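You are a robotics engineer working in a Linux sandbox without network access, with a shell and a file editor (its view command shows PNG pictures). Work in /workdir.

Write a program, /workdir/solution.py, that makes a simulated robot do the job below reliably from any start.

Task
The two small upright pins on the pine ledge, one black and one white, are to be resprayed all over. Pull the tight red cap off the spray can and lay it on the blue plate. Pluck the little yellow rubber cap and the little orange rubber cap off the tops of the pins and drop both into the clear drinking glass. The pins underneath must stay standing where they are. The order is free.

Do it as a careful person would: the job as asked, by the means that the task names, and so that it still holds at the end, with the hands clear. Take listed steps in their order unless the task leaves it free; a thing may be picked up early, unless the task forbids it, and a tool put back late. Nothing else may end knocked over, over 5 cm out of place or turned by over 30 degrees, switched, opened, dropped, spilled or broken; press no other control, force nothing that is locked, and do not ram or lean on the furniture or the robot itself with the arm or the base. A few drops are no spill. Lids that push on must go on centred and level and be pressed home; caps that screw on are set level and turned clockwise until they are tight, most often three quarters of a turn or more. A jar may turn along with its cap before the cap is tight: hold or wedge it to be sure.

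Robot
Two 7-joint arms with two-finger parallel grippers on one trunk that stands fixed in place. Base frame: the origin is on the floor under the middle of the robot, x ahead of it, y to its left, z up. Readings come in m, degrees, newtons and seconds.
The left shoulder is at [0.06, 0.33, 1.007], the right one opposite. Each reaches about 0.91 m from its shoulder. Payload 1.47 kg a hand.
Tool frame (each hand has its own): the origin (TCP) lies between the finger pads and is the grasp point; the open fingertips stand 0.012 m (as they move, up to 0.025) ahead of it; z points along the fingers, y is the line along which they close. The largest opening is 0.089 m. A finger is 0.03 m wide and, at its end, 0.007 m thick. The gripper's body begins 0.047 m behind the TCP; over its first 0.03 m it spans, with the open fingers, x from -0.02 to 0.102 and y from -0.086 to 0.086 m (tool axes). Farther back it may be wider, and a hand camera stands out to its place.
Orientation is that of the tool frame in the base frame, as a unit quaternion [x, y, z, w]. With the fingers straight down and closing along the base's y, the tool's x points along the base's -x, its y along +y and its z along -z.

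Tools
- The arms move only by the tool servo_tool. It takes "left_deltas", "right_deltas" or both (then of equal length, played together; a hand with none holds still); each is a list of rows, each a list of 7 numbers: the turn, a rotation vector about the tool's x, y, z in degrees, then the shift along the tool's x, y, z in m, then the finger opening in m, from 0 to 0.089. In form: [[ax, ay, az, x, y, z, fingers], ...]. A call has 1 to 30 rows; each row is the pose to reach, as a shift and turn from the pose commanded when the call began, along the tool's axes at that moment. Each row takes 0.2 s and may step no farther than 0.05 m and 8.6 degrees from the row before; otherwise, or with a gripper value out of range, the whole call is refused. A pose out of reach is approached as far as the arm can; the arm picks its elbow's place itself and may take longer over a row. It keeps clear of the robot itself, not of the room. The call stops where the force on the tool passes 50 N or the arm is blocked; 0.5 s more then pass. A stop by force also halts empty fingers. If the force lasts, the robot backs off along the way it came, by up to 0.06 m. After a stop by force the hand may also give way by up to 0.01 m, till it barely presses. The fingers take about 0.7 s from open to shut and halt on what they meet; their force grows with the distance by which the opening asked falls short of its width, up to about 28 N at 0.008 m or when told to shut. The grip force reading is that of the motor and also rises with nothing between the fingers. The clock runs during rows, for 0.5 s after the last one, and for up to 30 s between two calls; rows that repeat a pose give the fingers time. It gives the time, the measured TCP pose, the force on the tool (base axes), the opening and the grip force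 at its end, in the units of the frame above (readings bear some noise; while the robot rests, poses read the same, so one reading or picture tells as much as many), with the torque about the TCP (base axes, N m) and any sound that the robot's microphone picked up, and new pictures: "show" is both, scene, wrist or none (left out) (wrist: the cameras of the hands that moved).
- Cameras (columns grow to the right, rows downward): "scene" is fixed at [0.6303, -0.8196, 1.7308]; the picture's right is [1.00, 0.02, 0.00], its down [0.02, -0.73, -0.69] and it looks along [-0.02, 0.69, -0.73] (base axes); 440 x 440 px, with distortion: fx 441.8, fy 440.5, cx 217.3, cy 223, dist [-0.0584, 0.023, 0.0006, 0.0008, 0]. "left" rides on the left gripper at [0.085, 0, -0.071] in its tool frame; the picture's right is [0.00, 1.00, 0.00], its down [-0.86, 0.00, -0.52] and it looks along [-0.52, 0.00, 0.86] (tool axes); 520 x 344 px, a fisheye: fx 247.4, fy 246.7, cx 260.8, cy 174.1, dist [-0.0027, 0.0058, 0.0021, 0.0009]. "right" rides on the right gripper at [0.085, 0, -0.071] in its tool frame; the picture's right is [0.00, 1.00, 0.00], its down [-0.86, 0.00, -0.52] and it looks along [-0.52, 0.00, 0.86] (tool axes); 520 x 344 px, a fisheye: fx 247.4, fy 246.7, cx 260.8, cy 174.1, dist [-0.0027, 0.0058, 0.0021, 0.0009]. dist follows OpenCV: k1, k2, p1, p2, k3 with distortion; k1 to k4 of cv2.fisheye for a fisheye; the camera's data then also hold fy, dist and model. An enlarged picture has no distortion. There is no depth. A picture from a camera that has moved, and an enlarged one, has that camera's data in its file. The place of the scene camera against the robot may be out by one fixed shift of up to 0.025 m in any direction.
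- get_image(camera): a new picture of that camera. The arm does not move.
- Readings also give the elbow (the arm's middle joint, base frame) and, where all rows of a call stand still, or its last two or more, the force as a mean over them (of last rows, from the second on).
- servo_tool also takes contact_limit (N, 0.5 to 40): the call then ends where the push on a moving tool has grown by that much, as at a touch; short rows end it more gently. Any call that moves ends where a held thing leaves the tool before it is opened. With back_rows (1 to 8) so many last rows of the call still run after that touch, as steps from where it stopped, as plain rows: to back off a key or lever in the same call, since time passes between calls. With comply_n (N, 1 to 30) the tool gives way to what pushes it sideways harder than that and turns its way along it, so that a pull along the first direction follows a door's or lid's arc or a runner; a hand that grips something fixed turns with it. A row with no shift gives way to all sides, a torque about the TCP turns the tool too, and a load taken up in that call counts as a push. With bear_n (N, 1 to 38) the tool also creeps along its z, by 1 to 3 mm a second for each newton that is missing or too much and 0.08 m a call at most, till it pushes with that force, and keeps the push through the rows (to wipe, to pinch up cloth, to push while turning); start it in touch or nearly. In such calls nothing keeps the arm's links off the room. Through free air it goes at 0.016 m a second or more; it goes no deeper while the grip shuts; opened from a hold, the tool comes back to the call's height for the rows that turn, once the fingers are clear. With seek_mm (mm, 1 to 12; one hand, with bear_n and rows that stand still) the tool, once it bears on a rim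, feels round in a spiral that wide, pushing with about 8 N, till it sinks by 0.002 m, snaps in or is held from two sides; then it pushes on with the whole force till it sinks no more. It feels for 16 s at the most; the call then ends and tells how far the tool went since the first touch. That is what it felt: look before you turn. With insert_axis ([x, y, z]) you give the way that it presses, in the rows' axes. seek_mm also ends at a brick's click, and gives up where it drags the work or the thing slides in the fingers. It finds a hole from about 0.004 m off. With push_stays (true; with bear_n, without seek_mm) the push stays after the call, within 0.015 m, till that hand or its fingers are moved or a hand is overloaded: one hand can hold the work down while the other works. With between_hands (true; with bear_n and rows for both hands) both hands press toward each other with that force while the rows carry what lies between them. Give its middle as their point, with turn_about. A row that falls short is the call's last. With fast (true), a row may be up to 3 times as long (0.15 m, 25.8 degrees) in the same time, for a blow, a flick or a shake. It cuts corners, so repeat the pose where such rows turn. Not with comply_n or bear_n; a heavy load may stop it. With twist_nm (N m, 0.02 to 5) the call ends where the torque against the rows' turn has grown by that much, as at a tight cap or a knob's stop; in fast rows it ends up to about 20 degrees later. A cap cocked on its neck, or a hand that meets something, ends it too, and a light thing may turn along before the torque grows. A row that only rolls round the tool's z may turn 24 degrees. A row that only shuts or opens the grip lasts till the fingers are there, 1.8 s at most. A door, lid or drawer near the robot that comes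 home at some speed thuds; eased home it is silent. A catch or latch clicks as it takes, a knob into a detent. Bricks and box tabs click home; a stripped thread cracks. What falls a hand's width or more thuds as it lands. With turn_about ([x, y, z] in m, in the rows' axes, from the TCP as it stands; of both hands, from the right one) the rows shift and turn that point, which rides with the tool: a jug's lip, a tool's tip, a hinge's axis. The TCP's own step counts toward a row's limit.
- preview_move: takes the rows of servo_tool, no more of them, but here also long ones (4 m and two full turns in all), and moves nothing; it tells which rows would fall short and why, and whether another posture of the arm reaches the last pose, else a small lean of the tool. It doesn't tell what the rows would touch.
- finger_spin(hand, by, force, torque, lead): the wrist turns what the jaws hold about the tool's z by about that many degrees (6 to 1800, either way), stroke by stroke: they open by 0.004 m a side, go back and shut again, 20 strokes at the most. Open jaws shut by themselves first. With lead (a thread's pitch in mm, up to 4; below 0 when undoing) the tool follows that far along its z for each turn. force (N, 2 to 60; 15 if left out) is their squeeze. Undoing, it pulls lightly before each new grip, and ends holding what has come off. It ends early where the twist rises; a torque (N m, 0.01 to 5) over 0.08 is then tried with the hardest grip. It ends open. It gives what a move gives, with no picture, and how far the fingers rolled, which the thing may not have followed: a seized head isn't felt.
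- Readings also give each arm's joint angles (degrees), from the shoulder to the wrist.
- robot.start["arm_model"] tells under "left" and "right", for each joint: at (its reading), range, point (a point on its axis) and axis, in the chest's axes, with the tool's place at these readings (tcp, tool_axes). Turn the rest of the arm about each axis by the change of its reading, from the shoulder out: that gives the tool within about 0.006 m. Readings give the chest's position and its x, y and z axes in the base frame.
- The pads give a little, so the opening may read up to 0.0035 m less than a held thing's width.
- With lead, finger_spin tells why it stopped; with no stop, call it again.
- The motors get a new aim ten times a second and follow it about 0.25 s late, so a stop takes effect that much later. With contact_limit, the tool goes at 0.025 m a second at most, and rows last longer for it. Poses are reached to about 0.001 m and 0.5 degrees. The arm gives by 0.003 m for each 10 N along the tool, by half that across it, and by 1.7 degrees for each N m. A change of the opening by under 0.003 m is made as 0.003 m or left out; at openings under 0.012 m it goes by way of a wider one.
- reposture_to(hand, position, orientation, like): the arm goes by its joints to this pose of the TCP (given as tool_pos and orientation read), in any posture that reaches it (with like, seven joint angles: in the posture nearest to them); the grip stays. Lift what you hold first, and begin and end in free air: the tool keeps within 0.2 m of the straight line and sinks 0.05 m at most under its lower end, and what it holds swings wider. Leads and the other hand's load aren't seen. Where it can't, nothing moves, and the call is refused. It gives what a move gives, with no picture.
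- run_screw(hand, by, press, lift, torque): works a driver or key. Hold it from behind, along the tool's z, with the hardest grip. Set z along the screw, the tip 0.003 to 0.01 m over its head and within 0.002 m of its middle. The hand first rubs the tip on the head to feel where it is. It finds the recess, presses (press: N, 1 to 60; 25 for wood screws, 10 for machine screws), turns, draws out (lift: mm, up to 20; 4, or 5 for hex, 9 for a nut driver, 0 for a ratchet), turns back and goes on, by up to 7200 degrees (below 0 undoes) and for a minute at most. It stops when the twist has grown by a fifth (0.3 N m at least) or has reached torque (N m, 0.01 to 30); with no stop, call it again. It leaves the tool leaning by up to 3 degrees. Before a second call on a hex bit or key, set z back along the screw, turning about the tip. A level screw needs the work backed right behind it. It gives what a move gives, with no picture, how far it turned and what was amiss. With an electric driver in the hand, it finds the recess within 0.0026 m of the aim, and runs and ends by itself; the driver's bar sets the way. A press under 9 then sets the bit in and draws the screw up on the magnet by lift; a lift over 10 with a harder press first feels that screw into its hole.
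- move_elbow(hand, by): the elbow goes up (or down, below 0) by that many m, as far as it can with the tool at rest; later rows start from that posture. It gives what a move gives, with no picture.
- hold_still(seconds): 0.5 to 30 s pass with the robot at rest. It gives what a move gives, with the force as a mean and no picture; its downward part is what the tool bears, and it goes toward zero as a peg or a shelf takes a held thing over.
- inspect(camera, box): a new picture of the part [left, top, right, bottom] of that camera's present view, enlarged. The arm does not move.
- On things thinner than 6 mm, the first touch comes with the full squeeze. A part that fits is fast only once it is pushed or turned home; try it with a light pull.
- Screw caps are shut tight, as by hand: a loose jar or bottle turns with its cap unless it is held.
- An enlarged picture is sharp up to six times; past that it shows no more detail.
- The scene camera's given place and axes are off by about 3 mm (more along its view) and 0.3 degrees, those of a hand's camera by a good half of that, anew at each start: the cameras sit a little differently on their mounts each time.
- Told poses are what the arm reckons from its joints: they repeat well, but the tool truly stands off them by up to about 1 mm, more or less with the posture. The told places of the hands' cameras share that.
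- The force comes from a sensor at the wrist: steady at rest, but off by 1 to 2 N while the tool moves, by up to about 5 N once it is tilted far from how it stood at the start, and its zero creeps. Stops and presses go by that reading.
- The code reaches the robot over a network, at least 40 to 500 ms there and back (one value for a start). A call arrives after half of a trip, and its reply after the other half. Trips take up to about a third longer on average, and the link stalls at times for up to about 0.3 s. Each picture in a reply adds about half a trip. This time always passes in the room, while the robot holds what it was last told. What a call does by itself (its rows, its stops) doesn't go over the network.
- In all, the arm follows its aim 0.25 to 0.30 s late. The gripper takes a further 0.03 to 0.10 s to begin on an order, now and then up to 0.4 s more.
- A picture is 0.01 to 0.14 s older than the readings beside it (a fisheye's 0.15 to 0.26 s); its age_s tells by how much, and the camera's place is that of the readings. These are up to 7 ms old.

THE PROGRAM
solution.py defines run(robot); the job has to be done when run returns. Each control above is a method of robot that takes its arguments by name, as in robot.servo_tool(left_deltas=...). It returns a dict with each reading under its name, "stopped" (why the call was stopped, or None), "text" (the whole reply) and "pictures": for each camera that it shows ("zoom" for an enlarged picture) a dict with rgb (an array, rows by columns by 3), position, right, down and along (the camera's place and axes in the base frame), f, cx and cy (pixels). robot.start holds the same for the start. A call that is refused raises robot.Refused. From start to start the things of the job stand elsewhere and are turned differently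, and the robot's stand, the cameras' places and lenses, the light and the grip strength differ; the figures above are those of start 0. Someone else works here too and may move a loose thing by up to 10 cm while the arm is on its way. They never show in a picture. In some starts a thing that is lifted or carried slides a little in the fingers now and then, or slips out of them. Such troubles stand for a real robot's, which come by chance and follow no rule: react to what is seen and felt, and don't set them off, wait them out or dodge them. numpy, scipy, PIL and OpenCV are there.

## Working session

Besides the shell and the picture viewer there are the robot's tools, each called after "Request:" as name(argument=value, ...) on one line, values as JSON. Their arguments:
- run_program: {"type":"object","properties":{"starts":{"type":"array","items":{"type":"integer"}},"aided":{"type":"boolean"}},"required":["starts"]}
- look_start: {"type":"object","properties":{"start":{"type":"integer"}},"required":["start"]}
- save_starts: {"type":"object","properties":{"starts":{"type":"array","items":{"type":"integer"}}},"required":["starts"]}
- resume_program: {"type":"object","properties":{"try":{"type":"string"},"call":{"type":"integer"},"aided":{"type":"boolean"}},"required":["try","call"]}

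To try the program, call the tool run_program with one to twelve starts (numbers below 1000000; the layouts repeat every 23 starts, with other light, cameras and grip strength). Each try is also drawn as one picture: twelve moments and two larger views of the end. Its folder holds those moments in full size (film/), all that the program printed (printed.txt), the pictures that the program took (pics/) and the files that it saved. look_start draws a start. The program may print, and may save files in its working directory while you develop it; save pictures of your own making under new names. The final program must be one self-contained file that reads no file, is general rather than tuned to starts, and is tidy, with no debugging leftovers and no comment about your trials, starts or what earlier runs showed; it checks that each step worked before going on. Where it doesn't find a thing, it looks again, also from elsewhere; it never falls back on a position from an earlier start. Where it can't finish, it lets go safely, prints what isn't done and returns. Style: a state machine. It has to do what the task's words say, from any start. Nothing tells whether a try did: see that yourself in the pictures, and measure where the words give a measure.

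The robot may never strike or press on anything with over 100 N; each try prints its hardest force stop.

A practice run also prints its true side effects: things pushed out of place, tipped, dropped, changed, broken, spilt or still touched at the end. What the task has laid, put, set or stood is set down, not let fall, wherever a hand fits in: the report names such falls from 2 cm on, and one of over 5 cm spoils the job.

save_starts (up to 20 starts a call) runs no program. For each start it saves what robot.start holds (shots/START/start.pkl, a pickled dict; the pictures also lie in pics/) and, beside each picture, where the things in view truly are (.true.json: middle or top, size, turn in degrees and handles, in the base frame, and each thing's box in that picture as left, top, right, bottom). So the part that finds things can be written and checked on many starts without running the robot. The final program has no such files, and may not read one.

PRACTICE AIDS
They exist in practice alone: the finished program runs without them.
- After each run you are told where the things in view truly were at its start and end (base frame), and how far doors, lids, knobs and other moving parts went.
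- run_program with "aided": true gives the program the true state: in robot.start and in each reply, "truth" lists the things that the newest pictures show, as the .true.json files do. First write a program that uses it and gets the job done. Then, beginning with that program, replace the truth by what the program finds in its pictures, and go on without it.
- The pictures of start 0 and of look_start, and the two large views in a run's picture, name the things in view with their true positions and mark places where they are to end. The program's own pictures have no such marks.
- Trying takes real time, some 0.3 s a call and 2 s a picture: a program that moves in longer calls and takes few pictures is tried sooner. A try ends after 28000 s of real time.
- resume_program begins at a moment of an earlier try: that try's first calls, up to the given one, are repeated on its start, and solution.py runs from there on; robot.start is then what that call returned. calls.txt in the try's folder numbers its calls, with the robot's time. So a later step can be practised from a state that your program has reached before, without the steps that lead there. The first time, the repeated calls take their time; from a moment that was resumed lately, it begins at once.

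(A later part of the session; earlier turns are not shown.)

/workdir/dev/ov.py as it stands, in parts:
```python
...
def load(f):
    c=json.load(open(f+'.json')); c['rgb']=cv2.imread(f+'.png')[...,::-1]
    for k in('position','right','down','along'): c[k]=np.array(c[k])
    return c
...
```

```bash
cd /workdir
cat > dev/p0_head.py <<'E'
"""Uncap a spray can and two masking pins on a pine ledge.

The job is a state machine (class Job, at the end). It rests on three layers:
shapes and planning (where a hand fits and how it gets there), seeing (where
the things are in the hand cameras' pictures) and the hands (moving, gripping).

A pose is [x, y, z, heading, pitch]: the TCP in the base frame (m), then the
heading of the fingers and their dip below the level (degrees), camera on top.
"""
import itertools

import cv2
import numpy as np
from scipy import ndimage, sparse
from scipy.sparse.csgraph import dijkstra
from scipy.spatial.transform import Rotation

# Sizes of the things, m.
LEDGE = 0.885                    # height of the ledge's top
CAN_RADIUS = 0.033
CAN_SHOULDER = LEDGE + 0.147     # the red cap's lower rim while it is on
CAN_TOP = LEDGE + 0.179          # the nozzle
LID_HEIGHT = 0.052               # the red cap is called the lid below
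LID_TOP = CAN_SHOULDER + LID_HEIGHT
PIN_RADIUS = 0.012
PIN_TOP = LEDGE + 0.030
CAP_HEIGHT = 0.020               # a rubber cap
GLASS_RADIUS = 0.040
GLASS_TOP = LEDGE + 0.092
PLATE_RADIUS = 0.100
PLATE_WELL = LEDGE + 0.006
PLATE_TOP = LEDGE + 0.020
TUB_TOP = LEDGE + 0.100
REEL_HEIGHT, REEL_RADIUS = 1.425, 0.140

# The robot, m.
SIDE = {"left": 1, "right": -1}
SHOULDER = {hand: np.array([0.06, 0.33 * side, 1.007]) for hand, side in SIDE.items()}
ARM_LENGTH = 0.649               # shoulder to wrist, stretched
WRISTS = np.array([[-0.076 * np.cos(a), 0.076 * np.sin(a), -0.247]
                   for a in np.radians([-90, -60, -30, 0, 30, 60, 90])])
OPEN = 0.089
CAP_OPEN = 0.044                 # opening for a rubber cap

UP = np.array([0.0, 0.0, 1.0, 0.0, 0.0])


class Setback(Exception):
    """A step did not work; the job looks afresh and chooses again."""


E
cat > dev/p1_plan.py <<'E'
# ---------------------------------------------------------------- shapes

def axes_of(poses):
    """The tool's axes (as columns) at one pose or many."""
    heading, pitch = np.radians(poses[..., 3]), np.radians(poses[..., 4])
    z = np.stack([np.cos(heading) * np.cos(pitch), np.sin(heading) * np.cos(pitch), -np.sin(pitch)], -1)
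    y = np.stack([np.sin(heading), -np.cos(heading), np.zeros_like(heading)], -1)
    return np.stack([np.cross(y, z), y, z], -1)


def pose_at(point, held_at, heading, pitch):
    """The pose that brings the tool-frame point held_at onto point."""
    pose = np.array([*point, heading, pitch], float)
    pose[:3] -= axes_of(pose) @ held_at
    return pose


def point_at(pose, held_at):
    return pose[:3] + axes_of(pose) @ held_at


def backed(pose, distance):
    """The pose drawn back along the fingers."""
    return pose_at(pose[:3], [0, 0, distance], *pose[3:])


def along(poses, step=0.006, turn=3.0):
    """Evenly spaced poses on the straight lines through the given ones."""
    out = [poses[0][None]]
    for a, b in zip(poses[:-1], poses[1:]):
        count = max(np.linalg.norm(b[:3] - a[:3]) / step, np.linalg.norm(b[3:] - a[3:]) / turn, 1)
        out.append(np.linspace(a, b, int(np.ceil(count)) + 1)[1:])
    return np.vstack(out)


def bearing(hand, place):
    """Heading from the hand's shoulder to a place."""
    dx, dy = np.asarray(place[:2]) - SHOULDER[hand][:2]
    return np.degrees(np.arctan2(dy, dx))


def spare_reach(hand, poses):
    """How much farther the arm could stretch at each pose."""
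    wrists = poses[..., None, :3] + WRISTS @ np.swapaxes(axes_of(poses), -1, -2)
    return ARM_LENGTH - np.linalg.norm(wrists - SHOULDER[hand], axis=-1).min(-1)


class Solid:
    """A box, or a cylinder about its own z, swollen all round by pad."""

    def __init__(self, centre, half, axes=np.eye(3), pad=0.0, cylinder=False):
        self.centre, self.half = np.array(centre, float), np.array(half, float)
        self.axes, self.pad, self.cylinder = np.array(axes, float), pad, cylinder
        self.bound = np.linalg.norm(self.half) + pad
        self._skin = None

    def distance(self, points):
        out = np.abs((points - self.centre) @ self.axes)
        if self.cylinder:
            out = np.stack([np.hypot(out[..., 0], out[..., 1]), out[..., 2]], -1) - self.half[1:]
        else:
            out = out - self.half
        return np.linalg.norm(np.maximum(out, 0), axis=-1) + np.minimum(out.max(-1), 0) - self.pad

    @property
    def skin(self):
        """Points on the surface, before it is swollen."""
        if self._skin is None:
            ticks = [np.linspace(-h, h, int(np.ceil(h / 0.007)) + 1) for h in self.half]
            points = np.array(list(itertools.product(*ticks)))
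            points = points[np.isclose(np.abs(points), self.half).any(1)]
            if self.cylinder:
                flat = points[:, :2]
                flat *= (np.abs(flat).max(1) / (np.linalg.norm(flat, axis=1) + 1e-12))[:, None]
            self._skin = self.centre + points @ self.axes.T
        return self._skin

    def in_room(self, pose):
        """This solid of the tool frame, in the base frame."""
        axes = axes_of(pose)
        return Solid(point_at(pose, self.centre), self.half, axes @ self.axes, self.pad, self.cylinder)

    def in_tool(self, pose):
        """This solid of the base frame, in the tool frame."""
        back = axes_of(pose).T
        return Solid(back @ (self.centre - pose[:3]), self.half, back @ self.axes, self.pad, self.cylinder)


def block(low, high, pad=0.0):
    low, high = np.array(low, float), np.array(high, float)
    return Solid((low + high) / 2, np.abs(high - low) / 2 - pad, pad=pad)


def post(place, radius, bottom, top):
    return Solid([*place[:2], (bottom + top) / 2], [radius, radius, (top - bottom) / 2], cylinder=True)


def rod(a, b, radius):
    a, b = np.array(a, float), np.array(b, float)
    axes = Rotation.align_vectors([b - a], [[0, 0, 1]])[0].as_matrix()
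    return Solid((a + b) / 2, [0, 0, np.linalg.norm(b - a) / 2], axes, pad=radius)


def can_solids(place, capped):
    if capped:
        return [post(place, CAN_RADIUS, LEDGE, LID_TOP)]
    return [post(place, CAN_RADIUS, LEDGE, CAN_SHOULDER + 0.010), post(place, 0.018, CAN_SHOULDER, CAN_TOP)]


# The gripper's body, its camera and every place that the wrist may take, in the tool frame.
BODY = [block([-0.027, -0.052, -0.085], [0.030, 0.052, -0.047], 0.007),
        block([-0.033, -0.052, -0.120], [0.035, 0.052, -0.075], 0.007),
        block([-0.038, -0.050, -0.155], [0.038, 0.050, -0.110], 0.007),
        block([-0.0575, -0.022, -0.120], [-0.033, 0.022, -0.082]),
        Solid([0.0913, 0, -0.0823], [0.013] * 3, Rotation.from_rotvec([0, -0.546, 0]).as_matrix()),
        rod([0.033, 0, -0.125], [0.083, 0, -0.092], 0.006),
        rod([0, 0, -0.150], [0, 0, -0.255], 0.040)]
BODY += [rod(wrist * [0.2, 0.2, 0.92], wrist, 0.044) for wrist in WRISTS]


def fingers(gap):
    tip = np.interp(gap, [0.024, 0.045, 0.066, OPEN], [0.026, 0.0235, 0.0195, 0.013])
    knuckle = np.array([0, np.interp(gap, [0.024, OPEN], [0.054, 0.078]),
                        np.interp(gap, [0.024, OPEN], [-0.046, -0.066])])
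    parts = []
    for mirror in ([1, 1, 1], [1, -1, 1]):
        face = gap / 2
        parts += [block(np.multiply([-0.0155, face, tip - 0.040], mirror),
                        np.multiply([0.0155, face + 0.007, tip], mirror)),
                  block(np.multiply([-0.010, face + 0.007, tip - 0.048], mirror),
                        np.multiply([0.010, face + 0.014, tip - 0.009], mirror)),
                  rod(np.multiply([0, face + 0.010, tip - 0.048], mirror), knuckle * mirror, 0.011)]
    return parts


HANDS = {gap: BODY + fingers(gap) for gap in (0.024, CAP_OPEN, 2 * CAN_RADIUS, OPEN)}


def hand_solids(gap):
    return HANDS[min(HANDS, key=lambda known: abs(known - gap))]


def clearance(poses, parts, solids, enough=0.04):
    """The least room between the parts (tool frame) and the solids at each pose, up to enough."""
    poses = np.atleast_2d(poses)
    origins, axes = poses[:, :3], axes_of(poses)
    room = np.full(len(poses), enough)
    centres = origins[:, None] + np.array([part.centre for part in parts]) @ axes.transpose(0, 2, 1)
    bounds = np.array([part.bound for part in parts])
    for solid in solids:
        rough = solid.distance(centres) - bounds
        for index in np.argsort(rough.min(0)):
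            near = np.flatnonzero(rough[:, index] < np.maximum(room, 0))
            if len(near):
                points = origins[near, None] + parts[index].skin @ axes[near].transpose(0, 2, 1)
                room[near] = np.minimum(room[near], solid.distance(points).min(1) - parts[index].pad)
    return room


# -------------------------------------------------------------- planning

STAND_OFF = 0.09                 # a grasp is approached from this far, along the fingers
LEAST_ROOM = 0.004
LEAST_REACH = 0.008
CAP_HELD_AT = np.array([0.0, 0.0, 0.010])   # a rubber cap's middle in the tool frame
CAN_SHORT = 0.010                # the TCP stays this far short of the can's axis
LID_GRIP = 0.019                 # the TCP lies this far under the lid's top
LID_LIFT = 0.046                 # takes the lid's rim over the nozzle


def rate(hand, paths, parts, solids):
    """The least room along each of the equally long paths; negative for those out of reach."""
    paths = np.array(paths)
    reachable = spare_reach(hand, paths).min(1) >= LEAST_REACH
    room = np.full(len(paths), -1.0)
    if reachable.any():
        flat = paths[reachable].reshape(-1, 5)
        room[reachable] = clearance(flat, parts, solids).reshape(-1, paths.shape[1]).min(1)
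    return room


def approach(pose):
    return np.linspace(backed(pose, STAND_OFF), pose, 7)


def rise(pose, height):
    return np.linspace(pose, pose + height * UP, 4)


def merit(hand, poses, room, pitch, plenty=0.020):
    """Room counts most, then spare reach, then an easy turn of the wrist."""
    poses = np.array(poses)
    turn = np.abs(poses[:, 3] - [bearing(hand, pose) for pose in poses])
    value = (np.minimum(room, plenty) + 0.15 * np.minimum(spare_reach(hand, poses), 0.03)
             - 6e-5 * turn - 1.2e-4 * np.abs(poses[:, 4] - pitch))
    return np.where(room >= LEAST_ROOM, value, -np.inf)


def best(choices, values, what):
    if not len(values) or not np.isfinite(np.max(values)):
        raise Setback(f"no way to {what}")
    return choices[int(np.argmax(values))]


def plan_cap_grasp(hand, middle, solids, on_pin):
    """A grasp of a rubber cap, on its pin or lying loose."""
    grasps = [pose_at(middle, CAP_HELD_AT, bearing(hand, middle) + turn, pitch)
              for turn in range(-50, 51, 10) for pitch in range(25, 71, 5)]
    if on_pin:
        grasps = [grasp - 0.003 * UP for grasp in grasps]
    else:
        lowest = [0.016 * np.sin(np.radians(g[4])) + 0.0155 * np.cos(np.radians(g[4])) for g in grasps]
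        grasps = [g + max(LEDGE + 0.0055 + drop - middle[2], 0) * UP for g, drop in zip(grasps, lowest)]
    room = np.minimum(rate(hand, [approach(g) for g in grasps], hand_solids(CAP_OPEN), solids),
                      rate(hand, [rise(g, 0.03) for g in grasps], hand_solids(0.024), solids))
    return best(grasps, merit(hand, grasps, room, 42, plenty=0.012), "reach a rubber cap")


def plan_drop(hand, glass, held_at, solids):
    """Where to let go of a rubber cap, as low and as near the glass's middle as can be."""
    heading = bearing(hand, glass)
    outward = np.array([np.cos(np.radians(heading)), np.sin(np.radians(heading))])
    drops, losses = [], []
    for short, height, turn, pitch in itertools.product(
            (0, 0.006, 0.012), (0.033, 0.042), range(-45, 46, 9), range(15, 66, 6)):
        drops.append(pose_at([*(glass - short * outward), GLASS_TOP + height], held_at, heading + turn, pitch))
        losses.append(0.35 * short + 0.6 * height)
    room = rate(hand, [rise(drop, 0.02) for drop in drops], hand_solids(CAP_OPEN), solids)
    return best(drops, merit(hand, drops, room, 35, plenty=0.014) - losses, "reach over the glass")


def can_grasp(place, height, heading, pitch):
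    ahead = np.array([np.cos(np.radians(heading)), np.sin(np.radians(heading))])
    return np.array([*(place - CAN_SHORT * ahead), height, heading, pitch])


def can_grasps(hand, place, turns, solids, top):
    """Grasps of the can's body and the room that each has; the can reaches up to top."""
    grasps = np.array([can_grasp(place, LEDGE + height, bearing(hand, place) + turn, pitch)
                       for height in (0.055, 0.08, 0.10, 0.115, 0.127)
                       for turn in turns for pitch in (6, 12, 17, 22, 26)])
    return grasps, can_grasp_room(hand, place, grasps, solids, top)


def can_grasp_room(hand, place, grasps, solids, top):
    room = rate(hand, [approach(grasp) for grasp in grasps], hand_solids(OPEN), solids)
    by_can = clearance(grasps, BODY, [post(place, CAN_RADIUS, LEDGE, top)])
    return np.where(by_can >= 0.002, room, -1.0)


def plan_uncapping(place, solids):
    """The left hand's hold on the can and the right hand's grasp of its lid, with their merit."""
    top = [*place, LID_TOP - LID_GRIP]
    pulls = np.array([pose_at(top, [0, 0, 0.002], bearing("right", place) + turn, pitch)
                      for turn in range(-10, 71, 10) for pitch in (34, 42)])
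    pull_paths = np.array([np.vstack([approach(pull), rise(pull, LID_LIFT)]) for pull in pulls])
    pull_room = rate("right", pull_paths, hand_solids(OPEN), solids)
    if pull_room.max() < LEAST_ROOM:
        return None, None, -np.inf
    holds, hold_room = can_grasps("left", place, range(-60, 21, 10), solids, LID_TOP + LID_LIFT + 0.02)
    hold_merit = merit("left", holds, hold_room, 12)
    pull_merit = merit("right", pulls, pull_room, 38)
    usable = np.flatnonzero(np.isfinite(pull_merit))
    found = None, None, -np.inf
    for index in np.argsort(-hold_merit)[:40]:
        if not hold_merit[index] + pull_merit.max() > found[2]:
            break
        other = [part.in_room(holds[index]) for part in hand_solids(2 * CAN_RADIUS)]
        apart = rate("right", pull_paths[usable], hand_solids(OPEN), other)
        value = np.where(apart >= 0.012, hold_merit[index] + pull_merit[usable] + np.minimum(apart - 0.022, 0), -np.inf)
        if value.max() > found[2]:
            found = holds[index], pulls[usable[value.argmax()]], value.max()
    return found


def plan_can_move(hand, source, target, turn, solids, top):
    """Grasp and set-down poses that take the can from source to target, turned by about turn."""
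    picks, pick_room = can_grasps(hand, source, range(-40, 41, 10), solids, top)
    picks, pick_room = picks[pick_room >= LEAST_ROOM], pick_room[pick_room >= LEAST_ROOM]
    pairs, values = [], []
    for extra in (0, -7, 7, -14, 14) if len(picks) else ():
        puts = np.array([can_grasp(target, pick[2], pick[3] + turn + extra, pick[4]) for pick in picks])
        put_room = can_grasp_room(hand, target, puts, solids, top)
        pairs += zip(picks, puts)
        values += list(merit(hand, picks, pick_room, 22) + merit(hand, puts, put_room, 22)
                       - 4e-4 * abs(extra) + 0.05 * picks[:, 2])
    return best(pairs, values, "move the can")


def route(hand, start, goal, gap, solids, load=(), hazard=None):
    """Poses from start to goal that keep clear of the solids.

    The load (solids in the tool frame) travels low and, where it can, keeps
    off the places at which hazard(points) is above zero.
    """
    parts = hand_solids(gap)
    floor = min(start[2], goal[2]) - 1e-6

    def room_at(poses):
        room = clearance(poses, parts, solids)
        if load:
            room = np.minimum(room, clearance(poses, load, solids[1:]))
        return room

    need = min(0.008, room_at(np.array([start, goal])).min() - 0.001)
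    reach = min(LEAST_REACH, spare_reach(hand, np.array([start, goal])).min() - 0.002)

    def toll(poses):
        """The cost of a metre of travel at each pose."""
        cost = np.full(len(poses), np.inf)
        open_ = (spare_reach(hand, poses) >= reach) & (poses[:, 2] >= floor) & (poses[:, 0] >= 0.36)
        if open_.any():
            poses = poses[open_]
            room = room_at(poses)
            price = 1 + 6 * ((0.04 - room) / 0.04) ** 2
            if load:
                price += 40 * (poses[:, 2] - floor) + hazard(poses[:, :3] + axes_of(poses) @ load[0].centre)
            cost[open_] = np.where(room >= need, price, np.inf)
        return cost

    def cost_of(path):
        poses = along(path)
        lengths = np.linalg.norm(np.diff(poses[:, :3], axis=0), axis=1) + 1e-9
        tolls = toll(poses)
        return (lengths * (tolls[1:] + tolls[:-1])).sum() / 2

    direct = np.array([start, goal])
    length = np.linalg.norm(goal[:3] - start[:3])
    if cost_of(direct) <= 1.3 * length + 0.04:
        return direct

    for bulge in (0, 15, -12):
        path = lattice_path(start, goal, bulge, toll)
        if path is not None:
            path = straighten(path, cost_of)
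            if np.isfinite(cost_of(path)):
                return path
    if np.isfinite(cost_of(direct)):
        return direct
    raise Setback(f"no free way for the {hand} hand")


def lattice_path(start, goal, bulge, toll, step=0.02):
    """The cheapest path over a lattice; the hand turns by degrees, dipping by bulge more midway."""
    last = np.round((goal[:3] - start[:3]) / step).astype(int)
    if not last.any():
        return None
    low, high = np.minimum(last, 0) - [9, 8, 1], np.maximum(last, 0) + [6, 8, 10]
    shape = tuple(high - low + 1)
    cells = np.indices(shape).reshape(3, -1).T + low
    gone, left = np.linalg.norm(cells, axis=1), np.linalg.norm(cells - last, axis=1)
    share = gone / (gone + left)
    poses = start + share[:, None] * (goal - start - [*(last * step), 0, 0])
    poses[:, :3] += cells * step
    poses[:, 4] += bulge * np.sin(np.pi * share)
    tolls = np.concatenate([toll(chunk) for chunk in np.array_split(poses, len(poses) // 3000 + 1)])
    number = np.arange(len(poses)).reshape(shape)
    edges = []
    for move in itertools.product((-1, 0, 1), repeat=3):
        if move > (0, 0, 0):
            a = number[tuple(slice(max(-m, 0), n - max(m, 0)) for m, n in zip(move, shape))].ravel()
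            b = number[tuple(slice(max(m, 0), n - max(-m, 0)) for m, n in zip(move, shape))].ravel()
            cost = (tolls[a] + tolls[b]) * np.linalg.norm(move)
            free = np.isfinite(cost)
            edges.append((cost[free], a[free], b[free]))
    cost, a, b = map(np.concatenate, zip(*edges))
    graph = sparse.csr_matrix((cost, (a, b)), shape=(len(poses),) * 2)
    first, node = number[tuple(-low)], number[tuple(last - low)]
    _, before = dijkstra(graph, directed=False, indices=first, return_predecessors=True)
    path = [node]
    while path[-1] != first:
        path.append(before[path[-1]])
        if path[-1] < 0:
            return None
    return poses[path[::-1]]


def straighten(path, cost_of):
    """Cut out the corners of a path wherever the short cut costs no more."""
    costs = [cost_of(path[k:k + 2]) for k in range(len(path) - 1)]
    keep = [0]
    while keep[-1] < len(path) - 1:
        here = keep[-1]
        for there in range(len(path) - 1, here, -1):
            short = cost_of(path[[here, there]]) if there > here + 1 else 0
            if np.isfinite(short) and short <= 1.03 * sum(costs[here:there]):
                keep.append(there)
                break
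    return path[keep]


class Room:
    """What is known of the ledge and the things on it."""

    def __init__(self):
        self.front = self.back = self.end = None    # the ledge's edges: x, x and y
        self.tubs = None                            # the row of tubs: front x, back x, right end y
        self.can = self.glass = self.plate = None   # places [x, y]
        self.capped = True
        self.lid = None                             # a Solid, once it lies somewhere
        self.pins = {}                              # colour of the cap: place
        self.caps = {}                              # colour: middle of a cap that stands or lies free

    def solids(self, *without):
        """Everything that a hand must keep clear of; the ledge comes first."""
        things = {"ledge": [block([self.front, self.end, LEDGE - 0.03], [self.back, 1.5, LEDGE])],
                  "rack": [block([self.back, -1.5, LEDGE - 0.3], [self.back + 0.5, 1.5, 2.0]),
                           rod([self.back + 0.025, -1.5, REEL_HEIGHT], [self.back + 0.025, 1.5, REEL_HEIGHT],
                               REEL_RADIUS)]}
        if self.tubs is not None:
            near, far, end = self.tubs
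            things["tubs"] = [block([near, end, LEDGE], [far, 1.5, TUB_TOP])]
        if self.can is not None:
            things["can"] = can_solids(self.can, self.capped)
        if self.glass is not None:
            things["glass"] = [post(self.glass, GLASS_RADIUS, LEDGE, GLASS_TOP)]
        if self.plate is not None:
            things["plate"] = [post(self.plate, PLATE_RADIUS, LEDGE, PLATE_TOP)]
        if self.lid is not None:
            things["lid"] = [self.lid]
        for colour, place in self.pins.items():
            things[colour + " pin"] = [post(place, PIN_RADIUS, LEDGE, PIN_TOP)]
        for colour, middle in self.caps.items():
            things[colour + " cap"] = [post(middle, PIN_RADIUS, middle[2] - 0.011, middle[2] + 0.011)]
        return [solid for name, solids in things.items() if name not in without for solid in solids]

    def inside(self, points):
        """How far the points lie within the ledge's edges."""
        x, y = points[..., 0], points[..., 1]
        return np.minimum(np.minimum(x - self.front, self.back - x), y - self.end)

    def hazard(self, points):
        """How unwelcome it would be if something fell at these points."""
        risk = 6 * np.clip((0.08 - self.inside(points)) / 0.08, 0, 2)
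        for place in self.pins.values():
            risk += 8 * np.clip((0.08 - np.linalg.norm(points[:, :2] - place, axis=1)) / 0.05, 0, 1)
        return risk

    def work_spots(self):
        """Free places for the can, those that both arms reach best coming first."""
        grid = np.array(list(itertools.product(np.arange(self.front + 0.05, self.back - 0.05, 0.025),
                                               np.arange(-0.25, 0.26, 0.02))))
        feet = np.c_[grid, np.full(len(grid), LEDGE + 0.01)]
        room = np.min([solid.distance(feet) for solid in self.solids("ledge", "can")], 0) - CAN_RADIUS
        stretch = np.max([np.linalg.norm(grid - shoulder[:2], axis=1) for shoulder in SHOULDER.values()], 0)
        loss = (np.maximum(stretch, 0.72) + 0.15 * np.linalg.norm(grid - self.can, axis=1)
                - 1.5 * np.minimum(room, 0.05))
        order = np.argsort(loss)
        return grid[order[room[order] >= 0.018]]


E
cat > dev/t_plan.py <<'E'
import json,time,sys
exec(open('dev/p0_head.py').read()+open('dev/p1_plan.py').read())
np.set_printoptions(precision=3,suppress=True,linewidth=170)
TUB1={0:.129,1:.115,2:.178,6:.089,8:.245,9:.283,10:.065,15:.109,16:.141,17:.363,18:.099,21:.112}
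def room_of(s):
    T=json.load(open(f'shots/{s}/pics/000_scene.true.json'))['things']
    g=lambda n:sorted([np.array(t['centre']) for t in T if t['name']==n],key=lambda p:p[1])
    r=Room(); pins=g('plunger pin'); r.front=pins[0][0]-0.06; r.back=r.front+0.327
    t1=TUB1.get(s,pins[1][1]+0.255); r.end=t1-0.604; r.tubs=(r.front+0.02,r.front+0.152,t1-0.06)
    r.can=g('spray can')[0][:2]; r.glass=g('tumbler')[0][:2]; r.plate=g('side plate')[0][:2]
    r.pins={'orange':pins[0][:2],'yellow':pins[1][:2]}; r.caps={k:np.r_[v,0.925] for k,v in r.pins.items()}
    return r
if __name__=='__main__':
  for s in map(int,sys.argv[1:]):
    r=room_of(s); print('==',s,'can',r.can); t0=time.time()
    for col in('orange','yellow'):
        try:
            so=r.solids(col+' cap',col+' pin')
            g=plan_cap_grasp('right',r.caps[col],so,True); rm=clearance(approach(g),hand_solids(CAP_OPEN),so).min()
            del r.caps[col]; d=plan_drop('right',r.glass,CAP_HELD_AT,r.solids())
            p=route('right',g+0.03*UP,d,0.024,r.solids(),[Solid(CAP_HELD_AT,[0,0,0],pad=0.015)],r.hazard)
            print(' ',col,g[3:],f'room {rm:.3f} drop',d,f'short {np.linalg.norm(point_at(d,CAP_HELD_AT)[:2]-r.glass):.3f} room {clearance(d,hand_solids(CAP_OPEN),r.solids())[0]:.3f} reach {spare_reach("right",d):.3f} n',len(p))
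        except Setback as e: print('  !!',col,e); r.caps.pop(col,0)
    so=r.solids('can'); t1=time.time()
    h,p,v=plan_uncapping(r.can,so); print('  in place',h,p,round(v,4),f'{time.time()-t1:.1f}s')
    if not np.isfinite(v):
        for k,sp in enumerate(r.work_spots()[:8]):
            h,p,v=plan_uncapping(sp,so)
            if np.isfinite(v): print('  spot',k,sp,h,p,round(v,4)); break
        else: print('  !! no spot'); continue
        try:
            a,b=plan_can_move('left',r.can,sp,0,so,LID_TOP)
            pa=route('left',a+0.008*UP,b+0.008*UP,0.066,so,[x.in_tool(a) for x in can_solids(r.can,True)],r.hazard)
            print('  move',a,b,'room',can_grasp_room('left',r.can,a[None],so,LID_TOP),can_grasp_room('left',sp,b[None],so,LID_TOP),'reach',round(spare_reach('left',a),3),'n',len(pa),'lift',round(pa[:,2].max()-a[2],3))
        except Setback as e: print('  !!',e)
    print(f'  {time.time()-t0:.1f}s')
E
python3 dev/t_plan.py $(seq 0 22)
```

```text
== 0 can [ 0.865 -0.042]
  orange [10.641 40.   ] room 0.016 drop [ 0.871 -0.199  1.015  9.156 33.   ] short 0.000 room 0.013 reach 0.071 n 3
  yellow [17.176 40.   ] room 0.016 drop [ 0.871 -0.199  1.015  9.156 33.   ] short 0.000 room 0.013 reach 0.071 n 3
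  in place [ 0.855 -0.041  0.94  -4.802  6.   ] [ 0.863 -0.043  1.066 19.685 34.   ] 0.0296 0.2s
  0.6s
== 1 can [ 0.698 -0.035]
  orange [ 9.462 40.   ] room 0.016 drop [ 0.849 -0.062  1.015 36.93  33.   ] short 0.000 room 0.013 reach 0.050 n 4
  yellow [16.06 40.  ] room 0.016 drop [ 0.849 -0.062  1.015 36.93  33.   ] short 0.000 room 0.013 reach 0.050 n 4
  in place [ 0.688 -0.033  0.94  -9.774  6.   ] [ 0.697 -0.036  1.066 24.815 42.   ] 0.0466 0.3s
  0.9s
== 2 can [0.74  0.049]
  orange [14.688 40.   ] room 0.016 drop [ 0.865 -0.132  1.015 13.82  33.   ] short 0.000 room 0.013 reach 0.063 n 3
  yellow [20.973 40.   ] room 0.016 drop [ 0.865 -0.132  1.015 13.82  33.   ] short 0.000 room 0.013 reach 0.063 n 3
  in place None None -inf 0.3s
  spot 0 [0.71 0.03] [ 0.7    0.031  0.94  -4.775  6.   ] [ 0.709  0.029  1.066 28.98  42.   ] 0.0446
  move [  0.731   0.053   1.012 -22.452  22.   ] [  0.701   0.034   1.012 -22.452  22.   ] room [0.02] [0.031] reach 0.18 n 2 lift 0.008
  1.2s
== 3 can [0.714 0.126]
  orange [20.366 40.   ] room 0.016 drop [ 0.855 -0.11   1.015 15.454 33.   ] short 0.000 room 0.013 reach 0.067 n 3
  yellow [26.217 40.   ] room 0.016 drop [ 0.855 -0.11   1.015 15.454 33.   ] short 0.000 room 0.013 reach 0.067 n 4
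  in place [0.704 0.126 0.94  2.676 6.   ] [ 0.713  0.125  1.066 34.886 42.   ] 0.0324 0.4s
  0.8s
== 4 can [0.816 0.103]
  orange [17.729 40.   ] room 0.016 drop [ 0.911 -0.064  1.014 17.369 21.   ] short 0.000 room 0.014 reach 0.015 n 3
  yellow [23.793 40.   ] room 0.016 drop [ 0.911 -0.064  1.014 17.369 21.   ] short 0.000 room 0.014 reach 0.015 n 3
  in place None None -inf 0.0s
  spot 0 [0.71 0.05] [ 0.7    0.051  0.94  -3.305  6.   ] [ 0.709  0.049  1.066 30.311 42.   ] 0.0466
  move [  0.806   0.106   1.012 -16.713  26.   ] [  0.7     0.053   1.012 -16.713  26.   ] room [0.011] [0.04] reach 0.123 n 3 lift 0.008
  1.0s
== 5 can [0.869 0.019]
  orange [ 5.711 40.   ] room 0.016 drop [ 0.792 -0.239  1.015  7.087 33.   ] short 0.000 room 0.013 reach 0.154 n 4
  yellow [12.474 40.   ] room 0.016 drop [ 0.792 -0.239  1.015  7.087 33.   ] short 0.000 room 0.013 reach 0.154 n 5
  in place None None -inf 0.0s
  spot 0 [ 0.71 -0.07] [  0.704  -0.062   1.012 -51.608  17.   ] [ 0.71  -0.072  1.066 91.801 34.   ] 0.0299
  move [  0.86    0.024   1.012 -31.028  26.   ] [  0.701  -0.065   1.012 -31.028  26.   ] room [0.011] [0.027] reach 0.043 n 3 lift 0.028
  1.3s
== 6 can [ 0.722 -0.034]
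  orange [ 7.253 40.   ] room 0.016 drop [ 0.827 -0.14   1.015 13.914 33.   ] short 0.000 room 0.013 reach 0.102 n 4
  yellow [13.955 40.   ] room 0.016 drop [ 0.827 -0.14   1.015 13.914 33.   ] short 0.000 room 0.013 reach 0.102 n 3
  in place None None -inf 0.3s
  spot 0 [ 0.71 -0.05] [  0.7    -0.048   0.94  -10.311   6.   ] [ 0.709 -0.051  1.066 23.305 42.   ] 0.0308
  move [  0.714  -0.028   1.012 -38.804  22.   ] [  0.702  -0.044   1.012 -38.804  22.   ] room [0.018] [0.022] reach 0.158 n 2 lift 0.008
  1.3s
== 7 can [0.878 0.082]
  orange [10.892 40.   ] room 0.016 drop [ 0.897 -0.107  1.015 14.893 27.   ] short 0.000 room 0.013 reach 0.035 n 3
  yellow [17.413 40.   ] room 0.016 drop [ 0.897 -0.107  1.015 14.893 27.   ] short 0.000 room 0.013 reach 0.035 n 3
  in place None None -inf 0.0s
  spot 0 [ 0.71 -0.01] [ 0.7   -0.009  0.94  -7.613  6.   ] [ 0.709 -0.011  1.066 26.211 42.   ] 0.0364
  move [  0.869   0.087   1.012 -26.866  26.   ] [  0.701  -0.005   1.012 -26.866  26.   ] room [0.011] [0.029] reach 0.055 n 4 lift 0.028
  1.1s
== 8 can [0.922 0.243]
  orange [19.153 40.   ] room 0.016 drop [ 0.831 -0.014  1.015 22.269 33.   ] short 0.000 room 0.013 reach 0.059 n 4
  yellow [24.849 40.   ] room 0.016 drop [ 0.831 -0.014  1.015 22.269 33.   ] short 0.000 room 0.013 reach 0.059 n 3
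  in place None None -inf 0.0s
  spot 0 [0.741 0.09 ] [0.731 0.09  0.94  0.586 6.   ] [ 0.74   0.089  1.066 31.664 42.   ] 0.0466
  move [  0.912   0.246   1.012 -15.763  26.   ] [  0.731   0.093   1.012 -15.763  26.   ] room [0.011] [0.039] reach 0.044 n 4 lift 0.028
  1.2s
== 9 can [0.628 0.103]
  orange [28.595 40.   ] room 0.016 drop [ 0.766  0.13   1.015 60.335 33.   ] short 0.000 room 0.013 reach 0.029 n 5
  yellow [35.067 40.   ] room 0.016 drop [ 0.766  0.13   1.015 60.335 33.   ] short 0.000 room 0.013 reach 0.029 n 5
  in place [ 0.618  0.103  0.94  -1.784 12.   ] [ 0.627  0.102  1.066 37.319 42.   ] 0.0369 0.4s
  1.0s
== 10 can [ 0.743 -0.125]
  !! orange no way to reach over the glass
  !! yellow no way to reach over the glass
  in place [  0.733  -0.123   0.94  -13.671   6.   ] [ 0.742 -0.125  1.066 16.707 42.   ] 0.0358 0.4s
  0.7s
== 11 can [0.91  0.174]
  orange [16.06 40.  ] room 0.016 drop [ 0.824 -0.157  1.015 12.772 33.   ] short 0.000 room 0.013 reach 0.109 n 3
  yellow [22.249 40.   ] room 0.016 drop [ 0.824 -0.157  1.015 12.772 33.   ] short 0.000 room 0.013 reach 0.109 n 4
  in place None None -inf 0.0s
  spot 0 [0.71 0.03] [ 0.7    0.031  0.94  -4.775  6.   ] [ 0.709  0.029  1.066 28.98  42.   ] 0.0466
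  move [  0.901   0.177   1.012 -20.4    26.   ] [  0.701   0.033   1.012 -20.4    26.   ] room [0.011] [0.04] reach 0.046 n 4 lift 0.028
  1.2s
== 12 can [0.887 0.047]
  orange [13.922 40.   ] room 0.016 drop [ 0.928 -0.164  1.014 10.844 21.   ] short 0.000 room 0.014 reach 0.023 n 3
  yellow [19.827 40.   ] room 0.016 drop [ 0.928 -0.164  1.014 10.844 21.   ] short 0.000 room 0.014 reach 0.023 n 3
  in place None None -inf 0.0s
  spot 0 [0.76 0.03] [ 0.75   0.031  0.94  -3.199  6.   ] [ 0.759  0.029  1.066 27.216 42.   ] 0.0466
  move [  0.878   0.05    1.012 -18.891  26.   ] [  0.751   0.033   1.012 -18.891  26.   ] room [0.021] [0.036] reach 0.039 n 2 lift 0.008
  0.8s
== 13 can [ 0.809 -0.073]
  !! orange no free way for the right hand
  yellow [15.819 40.   ] room 0.016 drop [ 0.788 -0.201  1.015 10.017 33.   ] short 0.000 room 0.013 reach 0.152 n 4
  in place [ 0.799 -0.072  0.94  -8.283 12.   ] [ 0.808 -0.073  1.066  8.938 42.   ] 0.0385 0.3s
  1.0s
== 14 can [0.755 0.111]
  orange [20.973 40.   ] room 0.016 drop [ 0.874  0.033  1.014 24.034 21.   ] short 0.000 room 0.014 reach 0.015 n 4
  yellow [26.773 40.   ] room 0.016 drop [ 0.874  0.033  1.014 24.034 21.   ] short 0.000 room 0.014 reach 0.015 n 3
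  in place None None -inf 0.3s
  spot 0 [0.71 0.11] [0.7   0.11  0.94  1.301 6.   ] [ 0.709  0.109  1.066 34.095 42.   ] 0.0466
  move [  0.745   0.114   1.012 -17.49   22.   ] [  0.7     0.113   1.012 -17.49   22.   ] room [0.03] [0.033] reach 0.187 n 2 lift 0.008
  1.1s
== 15 can [0.901 0.013]
  orange [ 9.675 40.   ] room 0.016 drop [ 0.864 -0.194  1.015  9.577 33.   ] short 0.000 room 0.013 reach 0.077 n 3
  yellow [16.785 40.   ] room 0.016 drop [ 0.864 -0.194  1.015  9.577 33.   ] short 0.000 room 0.013 reach 0.077 n 3
  in place None None -inf 0.0s
  spot 0 [ 0.66 -0.05] [  0.65   -0.048   0.94  -12.347   6.   ] [ 0.659 -0.051  1.066 25.017 42.   ] 0.0406
  move [  0.891   0.015   1.012 -10.653  26.   ] [  0.65   -0.048   1.012 -10.653  26.   ] room [0.018] [0.04] reach 0.011 n 3 lift 0.008
  1.1s
== 16 can [0.718 0.021]
  orange [11.643 40.   ] room 0.016 drop [ 0.819 -0.145  1.015 13.702 33.   ] short 0.000 room 0.013 reach 0.111 n 3
  !! yellow no free way for the right hand
  in place [  0.712   0.029   1.012 -55.155  17.   ] [ 0.718  0.019  1.066 88.077 34.   ] 0.017 0.3s
  0.9s
== 17 can [0.58  0.179]
  orange [35.067 40.   ] room 0.016 drop [ 0.78  -0.148  1.015 14.184 33.   ] short 0.000 room 0.013 reach 0.149 n 3
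  yellow [60.657 40.   ] room 0.013 drop [ 0.78  -0.148  1.015 14.184 33.   ] short 0.000 room 0.013 reach 0.149 n 4
  in place [  0.572   0.185   1.012 -36.192   6.   ] [  0.58    0.177   1.066 104.388  34.   ] 0.0374 0.4s
  1.1s
== 18 can [0.865 0.071]
  orange [ 8.106 40.   ] room 0.016 drop [ 0.86  -0.135  1.015 13.702 33.   ] short 0.000 room 0.013 reach 0.069 n 4
  yellow [14.769 40.   ] room 0.016 drop [ 0.86  -0.135  1.015 13.702 33.   ] short 0.000 room 0.013 reach 0.069 n 3
  in place None None -inf 0.0s
  spot 0 [ 0.71 -0.05] [  0.7    -0.048   0.94  -10.311   6.   ] [ 0.709 -0.051  1.066 23.305 42.   ] 0.0377
  move [  0.856   0.076   1.012 -27.835  26.   ] [  0.701  -0.045   1.012 -27.835  26.   ] room [0.011] [0.031] reach 0.064 n 3 lift 0.028
  1.2s
== 19 can [ 0.77  -0.006]
  orange [11.465 40.   ] room 0.016 drop [ 0.874 -0.059  1.013 54.791 15.   ] short 0.000 room 0.015 reach 0.022 n 4
  yellow [17.51 40.  ] room 0.016 drop [ 0.874 -0.059  1.013 54.791 15.   ] short 0.000 room 0.015 reach 0.022 n 4
  in place [ 0.76  -0.005  0.94  -5.325  6.   ] [ 0.769 -0.007  1.066 24.529 42.   ] 0.0422 0.4s
  0.8s
== 20 can [0.897 0.078]
  orange [ 7.082 40.   ] room 0.016 drop [ 0.921 -0.159  1.014 11.247 21.   ] short 0.000 room 0.014 reach 0.029 n 3
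  yellow [13.791 40.   ] room 0.016 drop [ 0.921 -0.159  1.014 11.247 21.   ] short 0.000 room 0.014 reach 0.029 n 3
  in place None None -inf 0.0s
  spot 0 [ 0.71 -0.05] [  0.704  -0.042   1.012 -50.311  17.   ] [ 0.71  -0.052  1.066 93.305 34.   ] 0.0296
  move [  0.888   0.083   1.012 -26.756  26.   ] [  0.701  -0.045   1.012 -26.756  26.   ] room [0.011] [0.026] reach 0.036 n 4 lift 0.028
  1.1s
== 21 can [ 0.854 -0.024]
  orange [ 9.209 40.   ] room 0.016 drop [ 0.831 -0.218  1.015  8.254 33.   ] short 0.000 room 0.013 reach 0.113 n 3
  yellow [15.819 40.   ] room 0.016 drop [ 0.831 -0.218  1.015  8.254 33.   ] short 0.000 room 0.013 reach 0.113 n 3
  in place None None -inf 0.2s
  spot 0 [ 0.71 -0.03] [ 0.7   -0.028  0.94  -8.98   6.   ] [ 0.709 -0.031  1.066 24.775 42.   ] 0.0344
  move [  0.844  -0.022   1.012 -14.029  22.   ] [  0.7    -0.028   1.012 -14.029  22.   ] room [0.026] [0.028] reach 0.045 n 2 lift 0.008
  1.1s
== 22 can [0.844 0.149]
  orange [14.433 40.   ] room 0.016 drop [ 0.88  -0.007  1.014 21.467 21.   ] short 0.000 room 0.014 reach 0.025 n 4
  yellow [21.232 40.   ] room 0.016 drop [ 0.88  -0.007  1.014 21.467 21.   ] short 0.000 room 0.014 reach 0.025 n 3
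  in place None None -inf 0.0s
  spot 1 [0.66 0.01] [ 0.65   0.011  0.94  -8.072  6.   ] [ 0.659  0.009  1.066 29.539 42.   ] 0.0431
  move [  0.835   0.153   1.012 -23.     26.   ] [  0.651   0.014   1.012 -23.     26.   ] room [0.011] [0.036] reach 0.105 n 4 lift 0.028
  1.6s
```

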